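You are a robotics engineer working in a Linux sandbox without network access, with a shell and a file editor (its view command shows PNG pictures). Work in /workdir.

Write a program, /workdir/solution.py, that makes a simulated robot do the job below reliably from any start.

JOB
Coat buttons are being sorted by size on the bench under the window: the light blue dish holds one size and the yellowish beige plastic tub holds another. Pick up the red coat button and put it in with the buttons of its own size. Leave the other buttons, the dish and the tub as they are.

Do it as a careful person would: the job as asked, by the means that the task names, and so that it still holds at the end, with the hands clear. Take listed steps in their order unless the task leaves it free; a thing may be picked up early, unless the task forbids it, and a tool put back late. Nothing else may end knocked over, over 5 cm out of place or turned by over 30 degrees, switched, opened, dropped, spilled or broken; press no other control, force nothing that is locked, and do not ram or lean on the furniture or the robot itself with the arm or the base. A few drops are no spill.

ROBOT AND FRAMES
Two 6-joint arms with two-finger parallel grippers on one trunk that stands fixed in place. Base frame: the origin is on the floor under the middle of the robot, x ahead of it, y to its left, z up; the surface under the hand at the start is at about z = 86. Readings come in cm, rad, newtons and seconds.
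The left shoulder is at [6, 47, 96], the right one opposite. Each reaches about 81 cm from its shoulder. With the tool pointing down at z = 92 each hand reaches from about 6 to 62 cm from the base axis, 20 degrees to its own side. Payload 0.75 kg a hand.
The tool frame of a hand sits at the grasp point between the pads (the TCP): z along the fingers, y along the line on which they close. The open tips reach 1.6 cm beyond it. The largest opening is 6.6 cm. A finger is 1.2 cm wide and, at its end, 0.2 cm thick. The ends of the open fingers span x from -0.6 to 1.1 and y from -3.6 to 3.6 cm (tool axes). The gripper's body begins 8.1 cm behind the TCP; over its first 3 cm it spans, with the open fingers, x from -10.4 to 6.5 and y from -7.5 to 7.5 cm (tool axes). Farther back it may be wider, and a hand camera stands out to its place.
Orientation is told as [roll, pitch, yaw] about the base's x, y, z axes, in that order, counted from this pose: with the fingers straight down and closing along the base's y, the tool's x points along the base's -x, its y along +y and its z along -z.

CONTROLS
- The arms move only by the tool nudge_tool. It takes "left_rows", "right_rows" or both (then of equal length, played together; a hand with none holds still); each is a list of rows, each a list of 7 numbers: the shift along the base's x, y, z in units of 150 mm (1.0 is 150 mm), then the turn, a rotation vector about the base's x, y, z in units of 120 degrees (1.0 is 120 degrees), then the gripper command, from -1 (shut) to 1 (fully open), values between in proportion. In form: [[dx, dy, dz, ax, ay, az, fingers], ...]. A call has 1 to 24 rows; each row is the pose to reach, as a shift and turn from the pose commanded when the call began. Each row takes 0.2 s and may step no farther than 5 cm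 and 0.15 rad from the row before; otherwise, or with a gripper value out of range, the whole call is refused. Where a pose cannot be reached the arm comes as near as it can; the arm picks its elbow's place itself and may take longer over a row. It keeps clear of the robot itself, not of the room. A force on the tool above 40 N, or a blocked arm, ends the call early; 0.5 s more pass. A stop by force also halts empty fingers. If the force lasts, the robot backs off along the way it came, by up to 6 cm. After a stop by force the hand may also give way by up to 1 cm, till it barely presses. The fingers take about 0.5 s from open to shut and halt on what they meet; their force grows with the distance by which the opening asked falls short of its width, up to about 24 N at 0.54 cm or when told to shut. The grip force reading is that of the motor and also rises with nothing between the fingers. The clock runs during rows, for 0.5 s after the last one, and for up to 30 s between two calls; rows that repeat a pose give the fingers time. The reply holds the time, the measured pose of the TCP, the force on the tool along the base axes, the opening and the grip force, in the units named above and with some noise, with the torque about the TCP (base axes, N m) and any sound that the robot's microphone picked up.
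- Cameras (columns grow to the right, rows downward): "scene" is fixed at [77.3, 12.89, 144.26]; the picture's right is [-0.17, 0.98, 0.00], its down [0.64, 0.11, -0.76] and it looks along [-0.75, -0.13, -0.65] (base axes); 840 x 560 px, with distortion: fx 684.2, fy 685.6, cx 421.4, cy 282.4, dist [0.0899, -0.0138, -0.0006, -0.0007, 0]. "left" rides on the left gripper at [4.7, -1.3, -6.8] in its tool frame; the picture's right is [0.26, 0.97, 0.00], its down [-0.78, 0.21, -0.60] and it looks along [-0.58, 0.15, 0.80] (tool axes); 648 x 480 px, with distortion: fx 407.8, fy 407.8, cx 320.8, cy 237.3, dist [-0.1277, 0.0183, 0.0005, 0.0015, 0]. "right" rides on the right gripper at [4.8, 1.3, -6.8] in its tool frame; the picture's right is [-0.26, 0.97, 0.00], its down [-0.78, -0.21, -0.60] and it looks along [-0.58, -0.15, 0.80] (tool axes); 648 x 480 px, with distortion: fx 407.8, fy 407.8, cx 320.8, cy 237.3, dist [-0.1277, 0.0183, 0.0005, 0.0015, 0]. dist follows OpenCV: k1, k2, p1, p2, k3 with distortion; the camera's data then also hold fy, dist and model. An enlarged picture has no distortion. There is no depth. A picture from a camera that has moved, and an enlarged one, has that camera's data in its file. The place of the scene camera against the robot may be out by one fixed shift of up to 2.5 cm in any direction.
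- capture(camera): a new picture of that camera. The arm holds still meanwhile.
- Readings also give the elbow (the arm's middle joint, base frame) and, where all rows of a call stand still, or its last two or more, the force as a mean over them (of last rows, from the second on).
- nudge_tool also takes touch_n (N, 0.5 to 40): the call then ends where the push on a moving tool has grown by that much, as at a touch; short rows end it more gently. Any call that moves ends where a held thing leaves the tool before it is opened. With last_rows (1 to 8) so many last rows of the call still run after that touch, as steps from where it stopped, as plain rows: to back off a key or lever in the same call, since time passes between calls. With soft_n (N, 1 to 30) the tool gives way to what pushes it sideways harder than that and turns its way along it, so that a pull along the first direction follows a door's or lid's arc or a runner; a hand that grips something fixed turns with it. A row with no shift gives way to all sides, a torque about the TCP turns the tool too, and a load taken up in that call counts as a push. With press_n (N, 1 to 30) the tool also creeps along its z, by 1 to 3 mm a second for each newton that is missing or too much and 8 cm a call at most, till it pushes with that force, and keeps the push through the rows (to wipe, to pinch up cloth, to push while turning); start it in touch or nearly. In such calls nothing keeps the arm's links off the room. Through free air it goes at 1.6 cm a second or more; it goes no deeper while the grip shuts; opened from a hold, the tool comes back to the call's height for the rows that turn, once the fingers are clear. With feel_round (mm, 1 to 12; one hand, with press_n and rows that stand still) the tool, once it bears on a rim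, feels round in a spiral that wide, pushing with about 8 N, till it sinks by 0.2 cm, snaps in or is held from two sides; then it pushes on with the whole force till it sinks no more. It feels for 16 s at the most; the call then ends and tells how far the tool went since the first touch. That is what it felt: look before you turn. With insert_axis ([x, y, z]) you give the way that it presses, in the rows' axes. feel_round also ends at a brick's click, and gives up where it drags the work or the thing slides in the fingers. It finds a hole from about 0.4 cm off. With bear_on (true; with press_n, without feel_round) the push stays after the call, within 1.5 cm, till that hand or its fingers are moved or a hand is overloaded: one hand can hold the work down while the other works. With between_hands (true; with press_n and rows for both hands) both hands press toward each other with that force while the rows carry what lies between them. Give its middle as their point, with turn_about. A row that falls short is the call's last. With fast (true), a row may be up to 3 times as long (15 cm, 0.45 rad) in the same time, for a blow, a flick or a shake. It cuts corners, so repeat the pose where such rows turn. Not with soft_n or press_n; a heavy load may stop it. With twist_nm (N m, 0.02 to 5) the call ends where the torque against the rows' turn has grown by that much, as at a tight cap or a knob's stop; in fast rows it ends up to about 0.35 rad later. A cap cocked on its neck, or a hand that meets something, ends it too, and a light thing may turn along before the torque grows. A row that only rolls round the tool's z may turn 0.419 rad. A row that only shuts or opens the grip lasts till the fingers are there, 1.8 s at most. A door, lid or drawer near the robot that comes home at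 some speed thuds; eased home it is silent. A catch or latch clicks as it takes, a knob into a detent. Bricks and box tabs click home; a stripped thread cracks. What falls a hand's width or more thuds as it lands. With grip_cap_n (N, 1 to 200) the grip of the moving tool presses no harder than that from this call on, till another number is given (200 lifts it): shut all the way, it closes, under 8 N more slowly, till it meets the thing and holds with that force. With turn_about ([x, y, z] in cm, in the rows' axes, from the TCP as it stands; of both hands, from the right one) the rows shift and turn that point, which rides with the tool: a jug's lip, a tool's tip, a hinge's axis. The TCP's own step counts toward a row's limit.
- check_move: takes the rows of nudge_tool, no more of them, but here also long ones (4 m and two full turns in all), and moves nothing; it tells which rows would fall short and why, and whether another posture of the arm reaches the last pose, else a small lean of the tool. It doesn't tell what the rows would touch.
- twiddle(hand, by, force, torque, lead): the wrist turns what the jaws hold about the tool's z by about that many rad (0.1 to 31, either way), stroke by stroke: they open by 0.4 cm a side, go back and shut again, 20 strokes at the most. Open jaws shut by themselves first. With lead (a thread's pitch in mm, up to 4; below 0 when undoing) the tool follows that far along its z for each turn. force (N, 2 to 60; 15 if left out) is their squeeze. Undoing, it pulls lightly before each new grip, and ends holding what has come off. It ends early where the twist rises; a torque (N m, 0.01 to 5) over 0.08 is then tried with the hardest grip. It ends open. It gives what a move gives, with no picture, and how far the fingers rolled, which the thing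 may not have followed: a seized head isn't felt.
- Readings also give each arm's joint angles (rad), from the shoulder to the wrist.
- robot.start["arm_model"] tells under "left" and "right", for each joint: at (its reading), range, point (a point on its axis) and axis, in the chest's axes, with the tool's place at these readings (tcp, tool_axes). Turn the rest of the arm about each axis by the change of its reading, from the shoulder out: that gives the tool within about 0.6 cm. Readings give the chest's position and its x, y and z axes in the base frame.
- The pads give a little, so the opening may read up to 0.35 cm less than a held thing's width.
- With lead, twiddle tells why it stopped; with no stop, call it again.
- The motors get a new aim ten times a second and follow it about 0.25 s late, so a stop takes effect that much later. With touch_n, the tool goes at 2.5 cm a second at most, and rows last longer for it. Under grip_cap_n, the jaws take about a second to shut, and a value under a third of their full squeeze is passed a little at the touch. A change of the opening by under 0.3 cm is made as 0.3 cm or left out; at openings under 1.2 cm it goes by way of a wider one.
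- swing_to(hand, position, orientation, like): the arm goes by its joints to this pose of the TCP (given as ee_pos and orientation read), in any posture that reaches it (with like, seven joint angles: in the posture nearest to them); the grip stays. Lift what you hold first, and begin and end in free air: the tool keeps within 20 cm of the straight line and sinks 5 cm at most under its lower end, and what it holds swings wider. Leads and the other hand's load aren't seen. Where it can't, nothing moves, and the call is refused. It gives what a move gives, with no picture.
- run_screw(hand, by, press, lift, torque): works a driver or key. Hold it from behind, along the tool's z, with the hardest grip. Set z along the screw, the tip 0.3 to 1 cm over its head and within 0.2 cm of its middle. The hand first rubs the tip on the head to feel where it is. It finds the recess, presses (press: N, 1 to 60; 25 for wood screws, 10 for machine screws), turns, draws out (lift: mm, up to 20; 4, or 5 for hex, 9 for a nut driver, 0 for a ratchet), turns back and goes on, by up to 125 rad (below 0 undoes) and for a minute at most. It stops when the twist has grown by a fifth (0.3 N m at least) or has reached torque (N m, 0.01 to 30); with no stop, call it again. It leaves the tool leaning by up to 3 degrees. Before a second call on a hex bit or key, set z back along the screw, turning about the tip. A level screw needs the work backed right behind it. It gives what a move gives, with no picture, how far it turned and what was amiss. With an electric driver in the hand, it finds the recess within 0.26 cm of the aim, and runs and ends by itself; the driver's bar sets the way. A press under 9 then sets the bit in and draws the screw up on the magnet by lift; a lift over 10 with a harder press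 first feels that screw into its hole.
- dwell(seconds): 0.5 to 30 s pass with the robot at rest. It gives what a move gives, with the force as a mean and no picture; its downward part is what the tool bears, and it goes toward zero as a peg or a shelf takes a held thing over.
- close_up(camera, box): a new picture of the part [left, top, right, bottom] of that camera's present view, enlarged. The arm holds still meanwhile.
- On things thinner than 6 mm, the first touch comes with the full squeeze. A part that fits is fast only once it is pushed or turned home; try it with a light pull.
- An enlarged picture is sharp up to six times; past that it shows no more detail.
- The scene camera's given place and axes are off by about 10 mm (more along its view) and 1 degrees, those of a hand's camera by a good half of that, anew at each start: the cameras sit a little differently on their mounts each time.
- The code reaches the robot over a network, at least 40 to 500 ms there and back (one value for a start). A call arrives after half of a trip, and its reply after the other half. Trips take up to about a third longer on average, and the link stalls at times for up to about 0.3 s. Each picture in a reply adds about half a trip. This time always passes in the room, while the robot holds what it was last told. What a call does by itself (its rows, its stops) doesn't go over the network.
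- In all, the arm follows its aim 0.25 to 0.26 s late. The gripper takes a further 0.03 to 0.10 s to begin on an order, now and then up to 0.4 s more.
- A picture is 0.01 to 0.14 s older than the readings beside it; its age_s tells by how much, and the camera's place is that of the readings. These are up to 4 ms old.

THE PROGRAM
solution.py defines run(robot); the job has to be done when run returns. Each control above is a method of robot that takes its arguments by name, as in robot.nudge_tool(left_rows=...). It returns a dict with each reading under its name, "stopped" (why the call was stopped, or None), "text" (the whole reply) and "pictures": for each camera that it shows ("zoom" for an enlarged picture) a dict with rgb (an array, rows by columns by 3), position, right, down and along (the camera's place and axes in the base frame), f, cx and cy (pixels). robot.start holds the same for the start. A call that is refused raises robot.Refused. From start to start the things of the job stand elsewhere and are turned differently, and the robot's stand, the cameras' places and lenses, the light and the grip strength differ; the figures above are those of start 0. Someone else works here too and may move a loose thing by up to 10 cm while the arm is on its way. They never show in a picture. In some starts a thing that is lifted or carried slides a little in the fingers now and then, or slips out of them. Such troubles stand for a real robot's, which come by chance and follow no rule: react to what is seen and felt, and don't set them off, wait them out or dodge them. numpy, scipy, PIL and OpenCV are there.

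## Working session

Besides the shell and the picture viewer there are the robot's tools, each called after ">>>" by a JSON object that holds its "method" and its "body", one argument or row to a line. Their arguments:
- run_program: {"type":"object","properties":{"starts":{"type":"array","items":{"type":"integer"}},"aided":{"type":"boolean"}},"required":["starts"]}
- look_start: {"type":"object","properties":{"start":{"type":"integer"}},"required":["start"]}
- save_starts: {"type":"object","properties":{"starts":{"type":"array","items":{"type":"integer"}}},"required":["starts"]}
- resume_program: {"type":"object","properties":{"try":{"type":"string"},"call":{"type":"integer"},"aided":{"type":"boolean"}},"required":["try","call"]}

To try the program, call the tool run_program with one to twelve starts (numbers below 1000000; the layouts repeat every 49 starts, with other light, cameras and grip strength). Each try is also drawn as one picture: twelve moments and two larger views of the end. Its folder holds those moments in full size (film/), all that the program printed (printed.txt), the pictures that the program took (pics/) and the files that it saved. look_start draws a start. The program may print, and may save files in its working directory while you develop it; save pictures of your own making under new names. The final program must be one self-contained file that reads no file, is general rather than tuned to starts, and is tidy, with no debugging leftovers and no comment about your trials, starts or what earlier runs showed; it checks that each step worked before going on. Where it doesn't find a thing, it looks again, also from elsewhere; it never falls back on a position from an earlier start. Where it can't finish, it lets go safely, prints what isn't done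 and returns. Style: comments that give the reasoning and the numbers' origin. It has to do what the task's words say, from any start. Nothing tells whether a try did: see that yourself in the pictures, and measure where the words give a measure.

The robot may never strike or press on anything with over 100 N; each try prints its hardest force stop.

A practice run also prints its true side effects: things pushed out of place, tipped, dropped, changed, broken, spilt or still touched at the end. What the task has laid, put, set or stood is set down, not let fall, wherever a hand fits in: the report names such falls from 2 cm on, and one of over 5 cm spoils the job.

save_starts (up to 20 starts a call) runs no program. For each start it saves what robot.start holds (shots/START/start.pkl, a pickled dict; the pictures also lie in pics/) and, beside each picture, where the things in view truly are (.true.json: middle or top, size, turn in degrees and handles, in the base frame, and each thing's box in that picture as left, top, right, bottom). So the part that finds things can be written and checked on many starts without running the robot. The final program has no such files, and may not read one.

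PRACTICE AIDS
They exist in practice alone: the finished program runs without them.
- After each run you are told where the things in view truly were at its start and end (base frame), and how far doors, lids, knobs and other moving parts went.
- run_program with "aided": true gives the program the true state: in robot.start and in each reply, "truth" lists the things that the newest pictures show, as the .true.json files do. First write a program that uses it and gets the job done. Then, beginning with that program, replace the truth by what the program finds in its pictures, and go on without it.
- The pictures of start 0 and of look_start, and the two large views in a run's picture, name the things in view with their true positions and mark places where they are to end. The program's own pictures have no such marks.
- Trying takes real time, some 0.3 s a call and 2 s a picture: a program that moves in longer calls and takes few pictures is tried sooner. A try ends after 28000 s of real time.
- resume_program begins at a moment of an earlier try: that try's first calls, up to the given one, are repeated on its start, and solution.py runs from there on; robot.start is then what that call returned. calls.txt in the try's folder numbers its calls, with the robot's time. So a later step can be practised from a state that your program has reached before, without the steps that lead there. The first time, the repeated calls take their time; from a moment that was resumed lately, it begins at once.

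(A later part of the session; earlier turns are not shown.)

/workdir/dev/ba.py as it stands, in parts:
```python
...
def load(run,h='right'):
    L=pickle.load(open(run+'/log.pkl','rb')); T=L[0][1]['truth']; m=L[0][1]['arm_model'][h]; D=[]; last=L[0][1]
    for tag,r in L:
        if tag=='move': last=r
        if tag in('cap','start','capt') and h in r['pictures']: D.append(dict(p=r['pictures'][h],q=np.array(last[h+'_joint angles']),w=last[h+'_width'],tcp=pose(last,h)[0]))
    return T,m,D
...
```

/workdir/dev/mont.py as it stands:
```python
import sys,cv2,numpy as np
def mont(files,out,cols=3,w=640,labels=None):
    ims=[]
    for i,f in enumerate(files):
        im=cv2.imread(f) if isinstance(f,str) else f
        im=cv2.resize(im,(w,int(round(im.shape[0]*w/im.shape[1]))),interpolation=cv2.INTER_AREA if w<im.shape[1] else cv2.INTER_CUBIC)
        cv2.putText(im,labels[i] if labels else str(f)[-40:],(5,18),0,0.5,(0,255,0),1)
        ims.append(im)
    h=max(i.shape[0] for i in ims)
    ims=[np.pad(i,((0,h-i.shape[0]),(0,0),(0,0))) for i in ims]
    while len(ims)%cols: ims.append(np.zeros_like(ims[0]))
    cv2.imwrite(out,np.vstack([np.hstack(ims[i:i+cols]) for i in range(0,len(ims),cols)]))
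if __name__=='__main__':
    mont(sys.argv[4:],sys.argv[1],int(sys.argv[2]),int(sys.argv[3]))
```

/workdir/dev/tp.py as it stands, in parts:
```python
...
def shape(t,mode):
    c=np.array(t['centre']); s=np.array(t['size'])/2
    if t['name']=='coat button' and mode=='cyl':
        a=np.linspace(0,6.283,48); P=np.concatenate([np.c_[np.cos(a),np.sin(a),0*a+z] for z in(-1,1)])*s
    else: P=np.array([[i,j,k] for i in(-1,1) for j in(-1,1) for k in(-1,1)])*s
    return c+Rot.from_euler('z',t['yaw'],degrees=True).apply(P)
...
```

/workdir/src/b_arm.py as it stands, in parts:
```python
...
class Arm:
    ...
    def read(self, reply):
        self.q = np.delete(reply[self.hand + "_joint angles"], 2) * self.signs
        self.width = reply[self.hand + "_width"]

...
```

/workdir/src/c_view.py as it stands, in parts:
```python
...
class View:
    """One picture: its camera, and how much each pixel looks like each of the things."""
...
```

>>> {"method": "run_program", "body": {
  "starts": [25,36,64,3,5,6,33],
  "aided": true
}}

```text
start 25: the program ran to its end; ended at 20 s after 11 calls; force stops 0; side effects: none; picture: runs/008_start25/film.png
truly, at the start (base frame, cm): coat button middle [34.5, 14.7, 86.2], turned 95.0 degrees; capsule dish top [41.3, 0.0, 86.3], turned 0.0 degrees; camera shutter button middle [42.3, 18.0, 103.6], slid to -0.0 (shut 0.0, open 0.2); camera lens cap middle [46.6, 24.4, 99.2], turned to 0.0 degrees (shut 0.0, open 110.0); camera middle [46.3, 17.0, 94.6], turned -180.0 degrees; camera power switch middle [49.8, 18.0, 103.9], turned to -7.0 degrees (shut -7.0, open 7.0); coat button middle [37.3, 0.0, 86.6], turned 0.0 degrees; capsule dish middle [41.3, 0.0, 87.5], turned 0.0 degrees; coat button middle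 [45.3, 0.0, 86.6], turned 0.0 degrees; coat button middle [37.3, -24.0, 86.6], turned 0.0 degrees; peg tub middle [41.3, -24.0, 88.5], turned 0.0 degrees; coat button middle [45.3, -24.0, 86.6], turned 0.0 degrees
truly, at the end (base frame, cm): coat button middle [34.5, 14.7, 86.2], turned 95.0 degrees; camera shutter button middle [42.3, 18.0, 103.6], slid to -0.0 (shut 0.0, open 0.2); camera middle [46.3, 17.0, 94.6], turned -180.0 degrees; camera power switch middle [49.8, 18.0, 103.9], turned to -7.0 degrees (shut -7.0, open 7.0); camera lens cap middle [46.6, 24.4, 99.2], turned to 0.0 degrees (shut 0.0, open 110.0); capsule dish middle [41.3, 0.0, 87.5], turned 0.0 degrees; coat button middle [45.3, 0.0, 86.6], turned 0.0 degrees; peg tub middle [41.3, -24.0, 88.5], turned 0.0 degrees
truly, parts that move: camera shutter button slides from 0 (shut) to 2 (open) mm: -0 at the start, -0 to -0 on the way, -0 at the end; camera lens cap turns from 0 (shut) to 110 (open) degrees: 0 at the start, 0 to 0 on the way, 0 at the end; camera power switch turns from -7 (shut) to 7 (open) degrees: -7 at the start, -7 to -7 on the way, -7 at the end; shoe dryer air dial turns from 0 (shut) to 90 (open) degrees: 0 at the start, 0 to 0 on the way, 0 at the end; shoe dryer lid turns from 0 (shut) to 80 (open) degrees: -0 at the start, -0 to -0 on the way, -0 at the end

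start 36: the program ran to its end; ended at 19 s after 10 calls; force stops 0; side effects: none; picture: runs/008_start36/film.png
truly, at the start (base frame, cm): coat button middle [45.2, 18.7, 86.2], turned 0.0 degrees; capsule dish top [55.0, 3.5, 86.3], turned 0.0 degrees; camera shutter button middle [56.0, 21.5, 103.6], slid to -0.0 (shut 0.0, open 0.2); coat button middle [51.0, 3.5, 86.6], turned 0.0 degrees; camera middle [60.0, 20.5, 94.6], turned -180.0 degrees; camera lens cap middle [60.3, 27.9, 99.2], turned to 0.0 degrees (shut 0.0, open 110.0); capsule dish middle [55.0, 3.5, 87.5], turned 0.0 degrees; camera power switch middle [63.5, 21.5, 103.9], turned to -7.0 degrees (shut -7.0, open 7.0); coat button middle [59.0, 3.5, 86.6], turned 0.0 degrees; peg tub middle [55.0, -20.5, 88.5], turned 0.0 degrees; coat button middle [59.0, -20.5, 86.6], turned 0.0 degrees; photo booth light switch middle [36.1, 56.5, 89.1], turned to -7.0 degrees (shut -7.0, open 7.0)
truly, at the end (base frame, cm): coat button middle [45.2, 18.7, 86.2], turned 0.0 degrees; capsule dish top [55.0, 3.5, 86.3], turned 0.0 degrees; camera shutter button middle [56.0, 21.5, 103.6], slid to -0.0 (shut 0.0, open 0.2); coat button middle [51.0, 3.5, 86.6], turned 0.0 degrees; camera middle [60.0, 20.5, 94.6], turned -180.0 degrees; camera power switch middle [63.5, 21.5, 103.9], turned to -7.0 degrees (shut -7.0, open 7.0); capsule dish middle [55.0, 3.5, 87.5], turned 0.0 degrees; camera lens cap middle [60.3, 27.9, 99.2], turned to 0.0 degrees (shut 0.0, open 110.0); coat button middle [59.0, 3.5, 86.6], turned 0.0 degrees
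truly, parts that move: camera shutter button slides from 0 (shut) to 2 (open) mm: -0 at the start, -0 to -0 on the way, -0 at the end; camera lens cap turns from 0 (shut) to 110 (open) degrees: 0 at the start, 0 to 0 on the way, 0 at the end; camera power switch turns from -7 (shut) to 7 (open) degrees: -7 at the start, -7 to -7 on the way, -7 at the end; photo booth light switch turns from -7 (shut) to 7 (open) degrees: -7 at the start, -7 to -7 on the way, -7 at the end

start 64: the program ran to its end; ended at 19 s after 10 calls; force stops 0; side effects: none; picture: runs/008_start64/film.png
truly, at the start (base frame, cm): coat button middle [56.5, 7.6, 86.2], turned 5.0 degrees; capsule dish top [66.3, -5.0, 86.3], turned 0.0 degrees; camera shutter button middle [67.3, 13.0, 103.6], slid to -0.0 (shut 0.0, open 0.2); coat button middle [62.3, -5.0, 86.6], turned 0.0 degrees
truly, at the end (base frame, cm): coat button middle [56.5, 7.6, 86.2], turned 5.0 degrees; capsule dish top [66.3, -5.0, 86.3], turned 0.0 degrees; camera shutter button middle [67.3, 13.0, 103.6], slid to -0.0 (shut 0.0, open 0.2); camera middle [71.3, 12.0, 94.6], turned -180.0 degrees; coat button middle [62.3, -5.0, 86.6], turned 0.0 degrees; camera power switch middle [74.8, 13.0, 103.9], turned to -7.0 degrees (shut -7.0, open 7.0); capsule dish middle [66.3, -5.0, 87.5], turned 0.0 degrees; camera lens cap middle [71.6, 19.4, 99.2], turned to 0.0 degrees (shut 0.0, open 110.0); coat button middle [70.3, -5.0, 86.6], turned 0.0 degrees
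truly, parts that move: camera shutter button slides from 0 (shut) to 2 (open) mm: -0 at the start, -0 to -0 on the way, -0 at the end; camera power switch turns from -7 (shut) to 7 (open) degrees: -7 at the start, -7 to -7 on the way, -7 at the end; shoe dryer air dial turns from 0 (shut) to 90 (open) degrees: 0 at the start, 0 to 0 on the way, 0 at the end; shoe dryer lid turns from 0 (shut) to 80 (open) degrees: -0 at the start, -0 to -0 on the way, -0 at the end; camera lens cap turns from 0 (shut) to 110 (open) degrees: 0 at the start, 0 to 0 on the way, 0 at the end

start 3: the program ran to its end; ended at 18 s after 10 calls; force stops 0; side effects: none; picture: runs/008_start3/film.png
truly, at the start (base frame, cm): coat button middle [36.1, 7.5, 86.2], turned -145.0 degrees; capsule dish top [45.0, -8.6, 86.3], turned 0.0 degrees; camera shutter button middle [46.0, 9.4, 103.6], slid to -0.0 (shut 0.0, open 0.2); camera middle [50.0, 8.4, 94.6], turned 180.0 degrees; camera lens cap middle [50.3, 15.8, 99.2], turned to 0.0 degrees (shut 0.0, open 110.0); coat button middle [41.0, -8.6, 86.6], turned 0.0 degrees; camera power switch middle [53.5, 9.4, 103.9], turned to -7.0 degrees (shut -7.0, open 7.0); capsule dish middle [45.0, -8.6, 87.5], turned 0.0 degrees; coat button middle [41.0, -32.6, 86.6], turned 0.0 degrees; coat button middle [49.0, -8.6, 86.6], turned 0.0 degrees; peg tub middle [45.0, -32.6, 88.5], turned 0.0 degrees; photo booth turntable middle [50.0, 40.0, 89.9], turned to -0.0 degrees (shut 0.0, open 360.0); photo booth middle [48.3, 40.0, 107.6], turned -90.0 degrees
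truly, at the end (base frame, cm): coat button middle [36.1, 7.5, 86.2], turned -145.0 degrees; capsule dish top [45.0, -8.6, 86.3], turned 0.0 degrees; camera shutter button middle [46.0, 9.4, 103.6], slid to -0.0 (shut 0.0, open 0.2); camera middle [50.0, 8.4, 94.6], turned 180.0 degrees; camera power switch middle [53.5, 9.4, 103.9], turned to -7.0 degrees (shut -7.0, open 7.0); camera lens cap middle [50.3, 15.8, 99.2], turned to 0.0 degrees (shut 0.0, open 110.0); coat button middle [41.0, -8.6, 86.6], turned 0.0 degrees; capsule dish middle [45.0, -8.6, 87.5], turned 0.0 degrees; coat button middle [49.0, -8.6, 86.6], turned 0.0 degrees; photo booth light switch middle [26.1, 46.5, 89.1], turned to -7.0 degrees (shut -7.0, open 7.0); photo booth middle [48.3, 40.0, 107.6], turned -90.0 degrees
truly, parts that move: camera shutter button slides from 0 (shut) to 2 (open) mm: -0 at the start, -0 to -0 on the way, -0 at the end; camera lens cap turns from 0 (shut) to 110 (open) degrees: 0 at the start, 0 to 0 on the way, 0 at the end; camera power switch turns from -7 (shut) to 7 (open) degrees: -7 at the start, -7 to -7 on the way, -7 at the end; photo booth turntable turns from 0 (shut) to 360 (open) degrees: -0 at the start, -0 to -0 on the way, -0 at the end; photo booth light switch turns from -7 (shut) to 7 (open) degrees: -7 at the start, -7 to -7 on the way, -7 at the end

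start 5: the program ran to its end; ended at 19 s after 10 calls; force stops 0; side effects: none; picture: runs/008_start5/film.png
truly, at the start (base frame, cm): coat button middle [24.4, 5.1, 86.2], turned -56.0 degrees; capsule dish top [34.1, -10.0, 86.3], turned 0.0 degrees; camera shutter button middle [35.1, 8.0, 103.6], slid to -0.0 (shut 0.0, open 0.2); camera middle [39.1, 7.0, 94.6], turned -180.0 degrees; camera lens cap middle [39.4, 14.4, 99.2], turned to 0.0 degrees (shut 0.0, open 110.0); camera power switch middle [42.6, 8.0, 103.9], turned to -7.0 degrees (shut -7.0, open 7.0); coat button middle [30.1, -10.0, 86.6], turned 0.0 degrees; capsule dish middle [34.1, -10.0, 87.5], turned 0.0 degrees; coat button middle [38.1, -10.0, 86.6], turned 0.0 degrees; peg tub middle [34.1, -34.0, 88.5], turned 0.0 degrees; coat button middle [30.1, -34.0, 86.6], turned 0.0 degrees; coat button middle [38.1, -34.0, 86.6], turned 0.0 degrees
truly, at the end (base frame, cm): coat button middle [24.4, 5.1, 86.2], turned -56.0 degrees; capsule dish top [34.1, -10.0, 86.3], turned 0.0 degrees; camera shutter button middle [35.1, 8.0, 103.6], slid to -0.0 (shut 0.0, open 0.2); camera middle [39.1, 7.0, 94.6], turned -180.0 degrees; camera power switch middle [42.6, 8.0, 103.9], turned to -7.0 degrees (shut -7.0, open 7.0); camera lens cap middle [39.4, 14.4, 99.2], turned to 0.0 degrees (shut 0.0, open 110.0); coat button middle [30.1, -10.0, 86.6], turned 0.0 degrees; capsule dish middle [34.1, -10.0, 87.5], turned 0.0 degrees; coat button middle [38.1, -10.0, 86.6], turned 0.0 degrees
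truly, parts that move: camera shutter button slides from 0 (shut) to 2 (open) mm: -0 at the start, -0 to -0 on the way, -0 at the end; camera lens cap turns from 0 (shut) to 110 (open) degrees: 0 at the start, 0 to 0 on the way, 0 at the end; camera power switch turns from -7 (shut) to 7 (open) degrees: -7 at the start, -7 to -7 on the way, -7 at the end; shoe dryer lid turns from 0 (shut) to 80 (open) degrees: -0 at the start, -0 to -0 on the way, -0 at the end

start 6: the program ran to its end; ended at 22 s after 10 calls; force stops 0; side effects: none; picture: runs/008_start6/film.png
truly, at the start (base frame, cm): coat button middle [35.7, 0.6, 86.2], turned -107.0 degrees; capsule dish top [48.5, -5.0, 86.3], turned 0.0 degrees; camera shutter button middle [49.5, 13.0, 103.6], slid to -0.0 (shut 0.0, open 0.2); coat button middle [44.5, -29.0, 86.6], turned 0.0 degrees; coat button middle [44.5, -5.0, 86.6], turned 0.0 degrees; camera middle [53.5, 12.0, 94.6], turned -180.0 degrees; peg tub middle [48.5, -29.0, 88.5], turned 0.0 degrees; camera lens cap middle [53.8, 19.4, 99.2], turned to 0.0 degrees (shut 0.0, open 110.0); camera power switch middle [57.0, 13.0, 103.9], turned to -7.0 degrees (shut -7.0, open 7.0); capsule dish middle [48.5, -5.0, 87.5], turned 0.0 degrees; coat button middle [52.5, -29.0, 86.6], turned 0.0 degrees; coat button middle [52.5, -5.0, 86.6], turned 0.0 degrees; shoe dryer air dial middle [36.0, -51.5, 89.7], turned to 0.0 degrees (shut 0.0, open 90.0)
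truly, at the end (base frame, cm): coat button middle [35.7, 0.6, 86.2], turned -107.0 degrees; capsule dish top [48.5, -5.0, 86.3], turned 0.0 degrees; camera shutter button middle [49.5, 13.0, 103.6], slid to -0.0 (shut 0.0, open 0.2); camera middle [53.5, 12.0, 94.6], turned -180.0 degrees; camera power switch middle [57.0, 13.0, 103.9], turned to -7.0 degrees (shut -7.0, open 7.0); coat button middle [44.5, -5.0, 86.6], turned 0.0 degrees; capsule dish middle [48.5, -5.0, 87.5], turned 0.0 degrees; camera lens cap middle [53.8, 19.4, 99.2], turned to 0.0 degrees (shut 0.0, open 110.0); coat button middle [52.5, -5.0, 86.6], turned 0.0 degrees; coat button middle [44.5, -29.0, 86.6], turned 0.0 degrees; peg tub middle [48.5, -29.0, 88.5], turned 0.0 degrees
truly, parts that move: camera shutter button slides from 0 (shut) to 2 (open) mm: -0 at the start, -0 to -0 on the way, -0 at the end; camera lens cap turns from 0 (shut) to 110 (open) degrees: 0 at the start, 0 to 0 on the way, 0 at the end; camera power switch turns from -7 (shut) to 7 (open) degrees: -7 at the start, -7 to -7 on the way, -7 at the end; shoe dryer air dial turns from 0 (shut) to 90 (open) degrees: 0 at the start, 0 to 0 on the way, 0 at the end; shoe dryer lid turns from 0 (shut) to 80 (open) degrees: -0 at the start, -0 to -0 on the way, -0 at the end

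start 33: the program ran to its end; ended at 19 s after 10 calls; force stops 0; side effects: none; picture: runs/008_start33/film.png
truly, at the start (base frame, cm): coat button middle [31.2, 6.4, 86.2], turned 148.0 degrees; capsule dish top [41.0, -5.0, 86.3], turned 0.0 degrees; camera shutter button middle [42.0, 13.0, 103.6], slid to -0.0 (shut 0.0, open 0.2); camera middle [46.0, 12.0, 94.6], turned 180.0 degrees; camera lens cap middle [46.3, 19.4, 99.2], turned to 0.0 degrees (shut 0.0, open 110.0); camera power switch middle [49.5, 13.0, 103.9], turned to -7.0 degrees (shut -7.0, open 7.0); coat button middle [37.0, -5.0, 86.6], turned 0.0 degrees; capsule dish middle [41.0, -5.0, 87.5], turned 0.0 degrees; coat button middle [45.0, -5.0, 86.6], turned 0.0 degrees; coat button middle [37.0, -29.0, 86.6], turned 0.0 degrees; peg tub middle [41.0, -29.0, 88.5], turned 0.0 degrees; coat button middle [45.0, -29.0, 86.6], turned 0.0 degrees
truly, at the end (base frame, cm): coat button middle [31.2, 6.4, 86.2], turned 148.0 degrees; capsule dish top [41.0, -5.0, 86.3], turned 0.0 degrees; camera shutter button middle [42.0, 13.0, 103.6], slid to -0.0 (shut 0.0, open 0.2); camera middle [46.0, 12.0, 94.6], turned 180.0 degrees; camera power switch middle [49.5, 13.0, 103.9], turned to -7.0 degrees (shut -7.0, open 7.0); camera lens cap middle [46.3, 19.4, 99.2], turned to 0.0 degrees (shut 0.0, open 110.0); coat button middle [37.0, -5.0, 86.6], turned 0.0 degrees; capsule dish middle [41.0, -5.0, 87.5], turned 0.0 degrees; coat button middle [45.0, -5.0, 86.6], turned 0.0 degrees; peg tub middle [41.0, -29.0, 88.5], turned 0.0 degrees
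truly, parts that move: camera shutter button slides from 0 (shut) to 2 (open) mm: -0 at the start, -0 to -0 on the way, -0 at the end; camera lens cap turns from 0 (shut) to 110 (open) degrees: 0 at the start, 0 to 0 on the way, 0 at the end; camera power switch turns from -7 (shut) to 7 (open) degrees: -7 at the start, -7 to -7 on the way, -7 at the end; shoe dryer lid turns from 0 (shut) to 80 (open) degrees: -0 at the start, -0 to -0 on the way, -0 at the end
```

```bash
cd /workdir; ls runs; cat runs/00[78]*/out.txt; ls runs/007_start12/pics; python3 dev/mont.py dev/m1.png 6 330 $(for r in runs/00[78]*; do ls $r/pics/*right.png | tail -3; done)
```

```text
003_start7
004_start14
005_start4
007_start12
008_start25
008_start3
008_start33
008_start36
008_start5
008_start6
008_start64
[ 45. -15.  86.] [ 0.78  0.25  1.07 -0.13  1.49 -2.76] [ 0.18  0.16 -0.29]
[ 45.  -20.6  86.3] [ 0.69  0.12  1.25 -0.13  1.44 -2.75] [-0.07 -0.15  0.  ]
[45.   3.4 86.3] [ 1.04  0.53  0.68 -0.21  1.45 -2.74] [ 0.4  -0.07  0.03]
[27.3 18.8 86.2] [ 1.42  0.51  0.77 -0.29  1.27 -2.68] [-0.27  0.41 -1.38]
[ 45. -15.  86.] [ 0.78  0.25  1.07 -0.13  1.49 -2.76] [ 0.12  0.25 -0.54]
[ 41.3 -24.   86.3] [ 0.69 -0.05  1.47 -0.14  1.4  -2.73] [-0.34 -0.19  0.17]
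[41.3  0.  86.3] [ 1.03  0.47  0.76 -0.17  1.51 -2.76] [ 0.16 -0.12  0.71]
[34.5 14.7 86.2] [ 1.29  0.56  0.67 -0.26  1.36 -2.71] [-0.04 -0.08  0.25]
[ 45. -15.  86.] [ 0.78  0.25  1.07 -0.13  1.49 -2.76] [-0.03  0.15 -0.54]
[ 45.  -32.6  86.3] [ 0.47 -0.07  1.49 -0.14  1.4  -2.72] [ 0.49  0.25 -0.76]
[45.  -8.6 86.3] [ 0.86  0.46  0.76 -0.13  1.6  -2.78] [ 0.38 -0.09 -0.05]
[36.1  7.5 86.2] [ 1.18  0.57  0.6  -0.19  1.53 -2.76] [ 0.04  0.43 -0.98]
[ 45. -15.  86.] [ 0.78  0.25  1.07 -0.13  1.49 -2.76] [ 0.05  0.2  -0.66]
[ 41.  -29.   86.3] [ 0.6  -0.14  1.57 -0.14  1.39 -2.72] [ 0.36  0.25 -0.61]
[41.  -5.  86.3] [ 0.96  0.45  0.76 -0.13  1.6  -2.78] [ 0.24  0.06 -0.36]
[31.2  6.4 86.2] [ 1.24  0.48  0.74 -0.17  1.52 -2.76] [-0.03  0.32 -0.55]
[ 45. -15.  86.] [ 0.78  0.25  1.07 -0.13  1.49 -2.76] [ 0.05  0.2  -0.22]
[ 55.  -20.5  86.3] [ 0.58  0.52  0.65 -0.13  1.64 -2.79] [ 0.33 -0.19  0.27]
[55.   3.5 86.3] [ 0.96  0.58  0.64 -0.28  1.32 -2.7 ] [-0.01  0.02 -0.72]
[45.2 18.7 86.2] [ 1.23  0.59  0.69 -0.37  1.17 -2.63] [-0.26  0.19 -0.68]
[ 45. -15.  86.] [ 0.78  0.25  1.07 -0.13  1.49 -2.76] [-0.11  0.1  -0.66]
[ 34.1 -34.   86.3] [ 0.6  -0.41  1.82 -0.16  1.42 -2.67] [ 0.26  0.33 -0.36]
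[ 34.1 -10.   86.3] [ 1.02  0.1   1.28 -0.14  1.43 -2.74] [ 0.49 -0.02 -0.46]
[24.4  5.1 86.2] [ 1.31  0.49  0.71 -0.13  1.62 -2.79] [ 0.06  0.41 -0.56]
[ 45. -15.  86.] [ 0.78  0.25  1.07 -0.13  1.49 -2.76] [ 0.    0.17 -0.63]
[ 48.5 -29.   86.3] [ 0.5   0.09  1.3  -0.14  1.43 -2.74] [ 0.4   0.25 -0.78]
[48.5 -5.  86.3] [ 0.88  0.53  0.66 -0.17  1.55 -2.77] [ 0.47 -0.04 -0.3 ]
[35.7  0.6 86.2] [ 1.09  0.54  0.61 -0.13  1.66 -2.79] [-0.01  0.29  0.51]
[ 45. -15.  86.] [ 0.78  0.25  1.07 -0.13  1.49 -2.76] [-0.18 -0.06  0.22]
[ 66.3 -29.   86.3] [ 0.42  0.48  0.76 -0.21  1.41 -2.73] [ 0.51 -0.1  -0.9 ]
[66.3 -5.  86.3] [ 0.79  0.53  0.77 -0.35  1.18 -2.63] [ 0.1   0.18 -1.83]
[56.5  7.6 86.2] [ 1.01  0.59  0.68 -0.34  1.21 -2.65] [ 0.16  0.34 -0.95]
000_left.json
000_left.png
000_right.json
000_right.png
000_scene.json
000_scene.png
005_right.json
005_right.png
007_right.json
007_right.png
010_right.json
010_right.png
012_right.json
012_right.png
```

View /workdir/dev/m1.png

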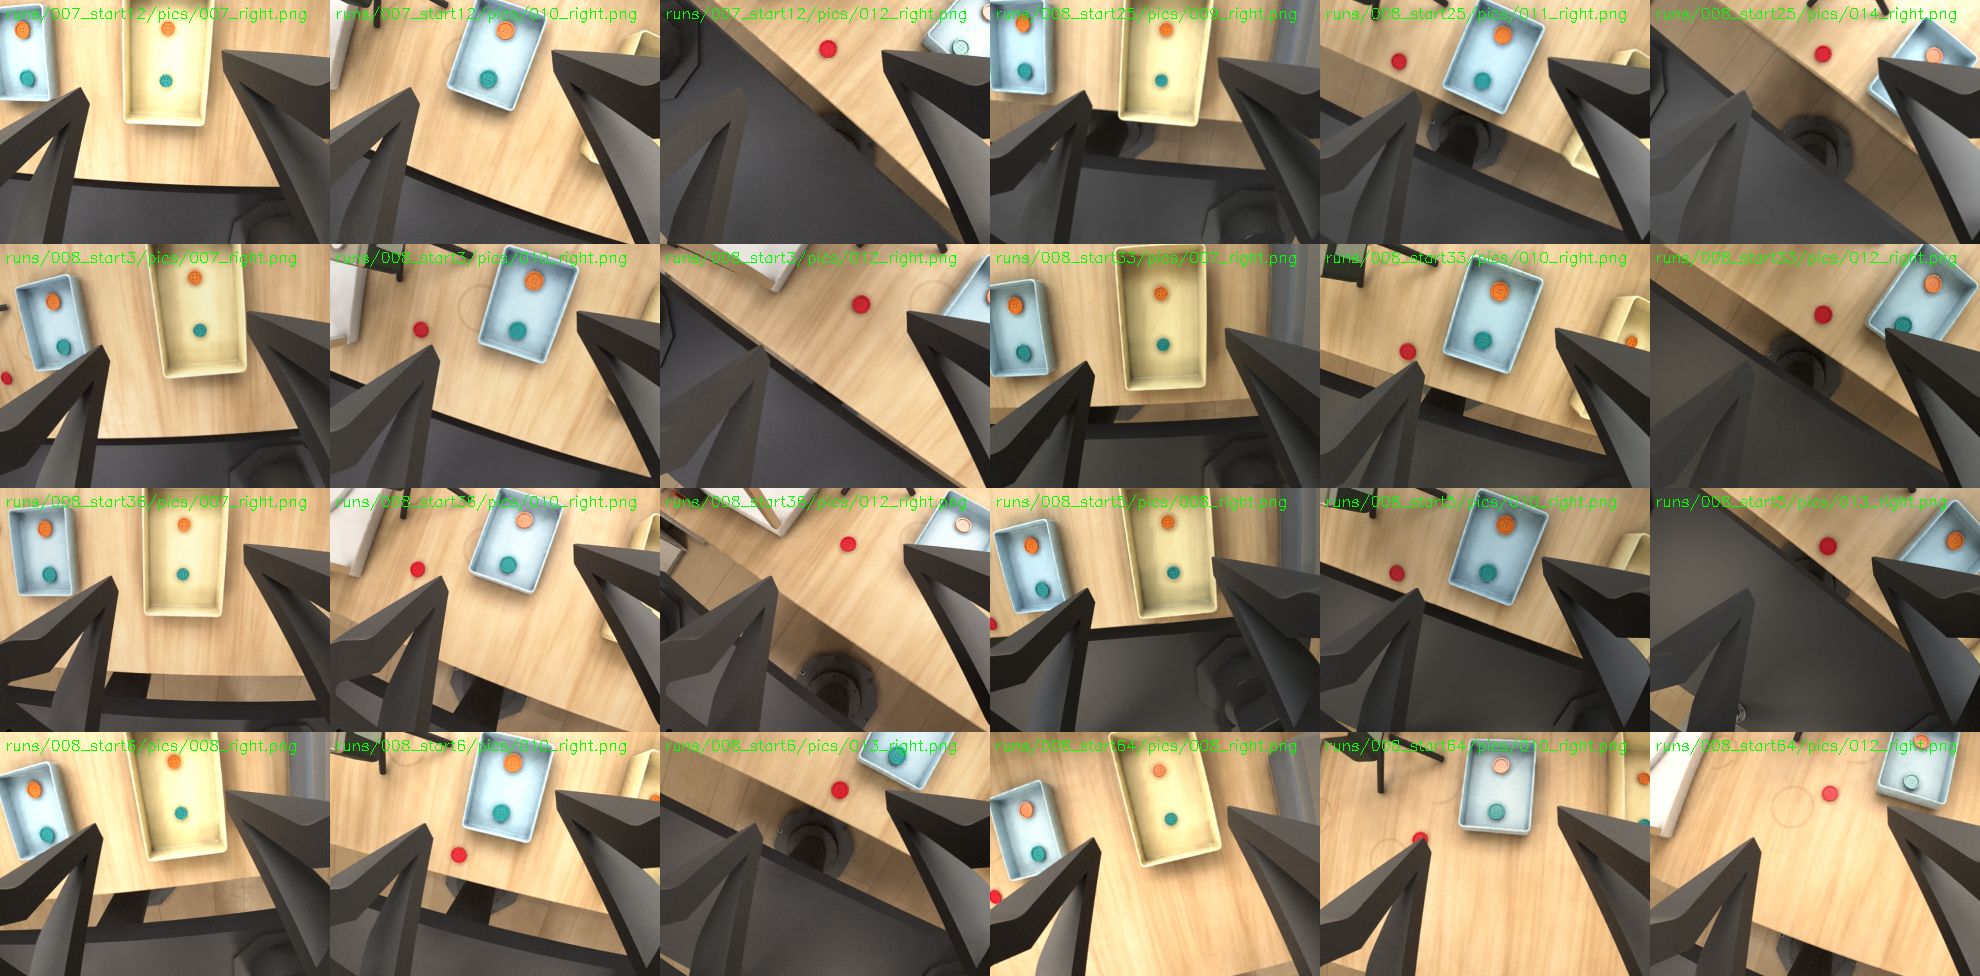

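```bash
cd /workdir; cat > dev/t8.py <<'E'
import pickle,numpy as np,sys,os,glob
sys.path.insert(0,'dev')
from mont import mont
exec(''.join(open('src/'+f).read() for f in('a_head.py','b_arm.py','c_view.py')))
ims=[]
for r in sorted(glob.glob('runs/00[78]*')):
    L=pickle.load(open(r+'/log.pkl','rb')); C=[x[2]['pictures']['right'] for x in L if x[0]=='capture']
    for p in (C[0],C[1],L[0][2]['pictures']['right']):
        v=View(p); s=cv2.GaussianBlur(v.score['tub']*.11/.045,(0,0),1)
        ims.append(cv2.applyColorMap(np.clip((s+.5)/2*255,0,255).astype(np.uint8),cv2.COLORMAP_JET))
mont(ims,'dev/m1.png',6,300,['']*len(ims))
E
python3 dev/t8.py
```

```text
(no output)
```

View /workdir/dev/m1.png

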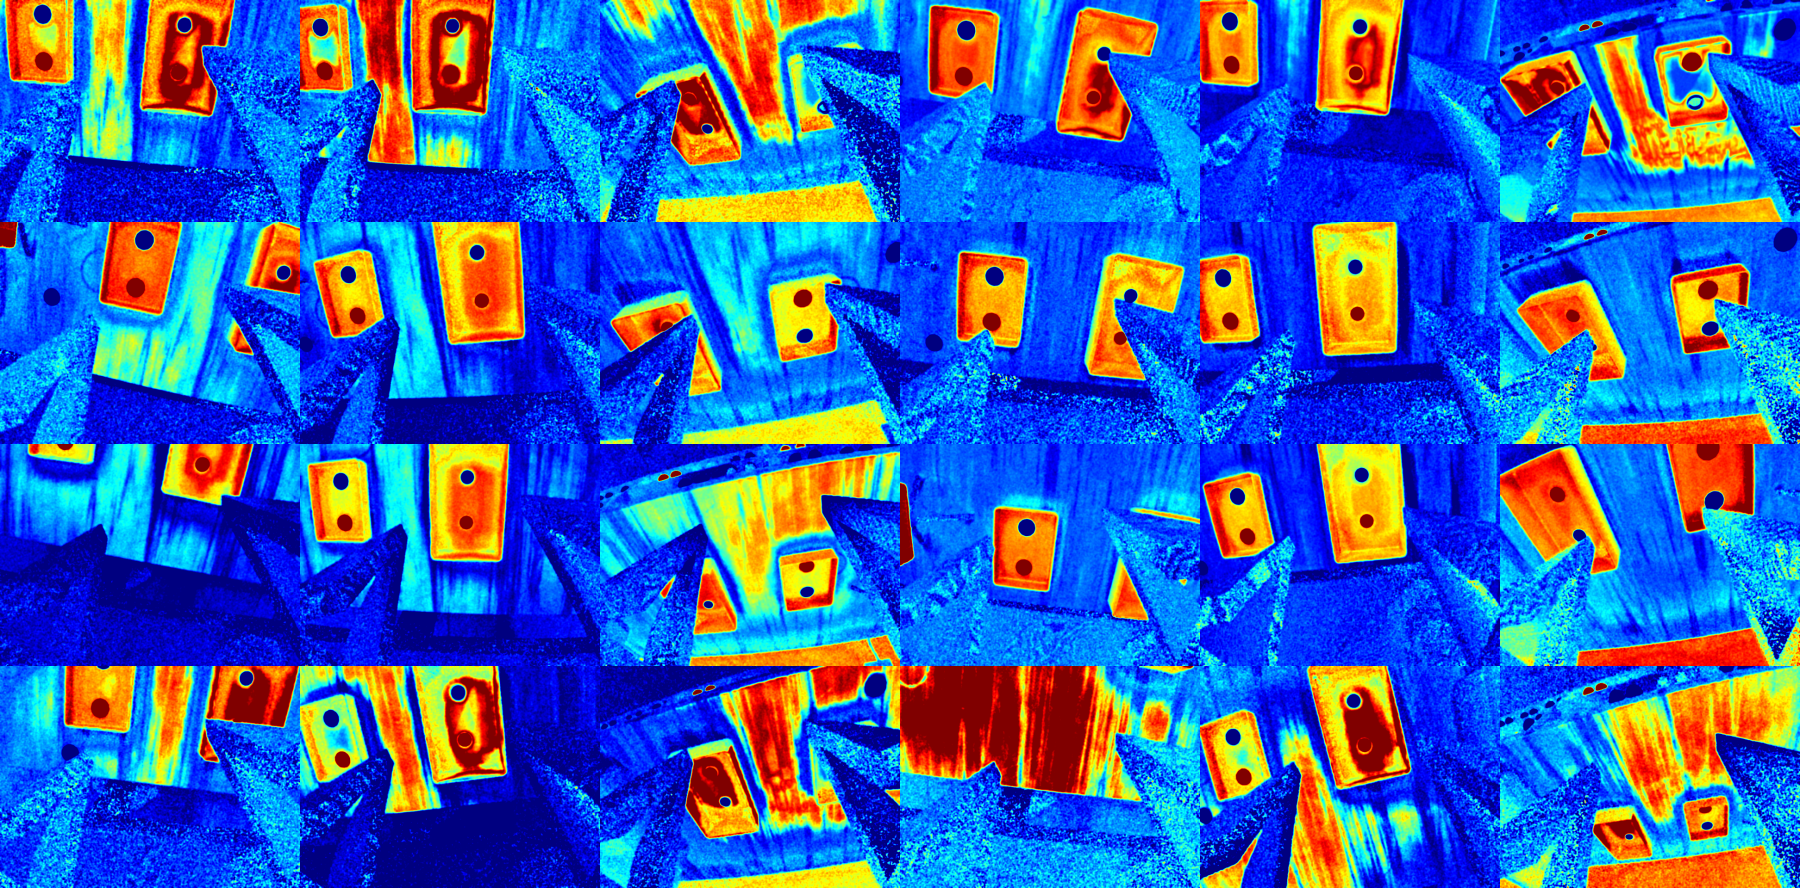

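```bash
cd /workdir; cat > dev/t9.py <<'E'
import pickle,numpy as np,sys,os,glob,cv2
for r,k in (('runs/008_start64',0),('runs/007_start12',1),('runs/008_start6',1),('runs/008_start36',0),('runs/008_start33',1)):
    L=pickle.load(open(r+'/log.pkl','rb')); C=[x[2]['pictures']['right'] for x in L if x[0]=='capture']
    I=cv2.GaussianBlur(C[k]['rgb'].astype(np.float32),(0,0),1.2)
    if k==1:
        m=np.ones(I.shape[:2],bool); m[:290,215:470]=0; I=I[m]
    else: I=I[100:300].reshape(-1,3)
    I=I[(I[:,0]-I[:,2]>30)&(I[:,0]>120)&(I[:,1]>I[:,2]+15)]
    print(r,' '.join('%d,%d,%d'%tuple(np.median(I[abs(I[:,1]-g)<4],0)) for g in range(120,256,12) if (abs(I[:,1]-g)<4).sum()>30))
E
python3 dev/t9.py
```

```text
runs/008_start64 148,120,91 160,130,98 176,144,107 189,154,113 203,167,123 217,179,132 243,192,136 253,205,146 253,216,154 254,228,166 254,239,178 254,249,192
runs/007_start12 143,120,91 156,131,100 172,144,107 187,155,115 200,168,126 219,180,131 232,192,142 243,203,151 253,215,163 254,228,173 254,240,186 254,249,196
runs/008_start6 149,120,90 162,131,98 175,143,106 186,155,117 202,167,123 219,180,132 232,192,142 247,204,151 253,216,164 254,228,174 254,240,185 254,249,197
runs/008_start36 148,119,90 164,133,100 173,141,105 193,155,112 208,168,122 224,180,131 233,191,141 241,204,154 248,215,166 251,225,178 253,239,191 254,249,217
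runs/008_start33 147,119,82 159,132,92 171,144,103 186,156,111 196,167,123 212,179,134 224,192,144 232,202,155
```

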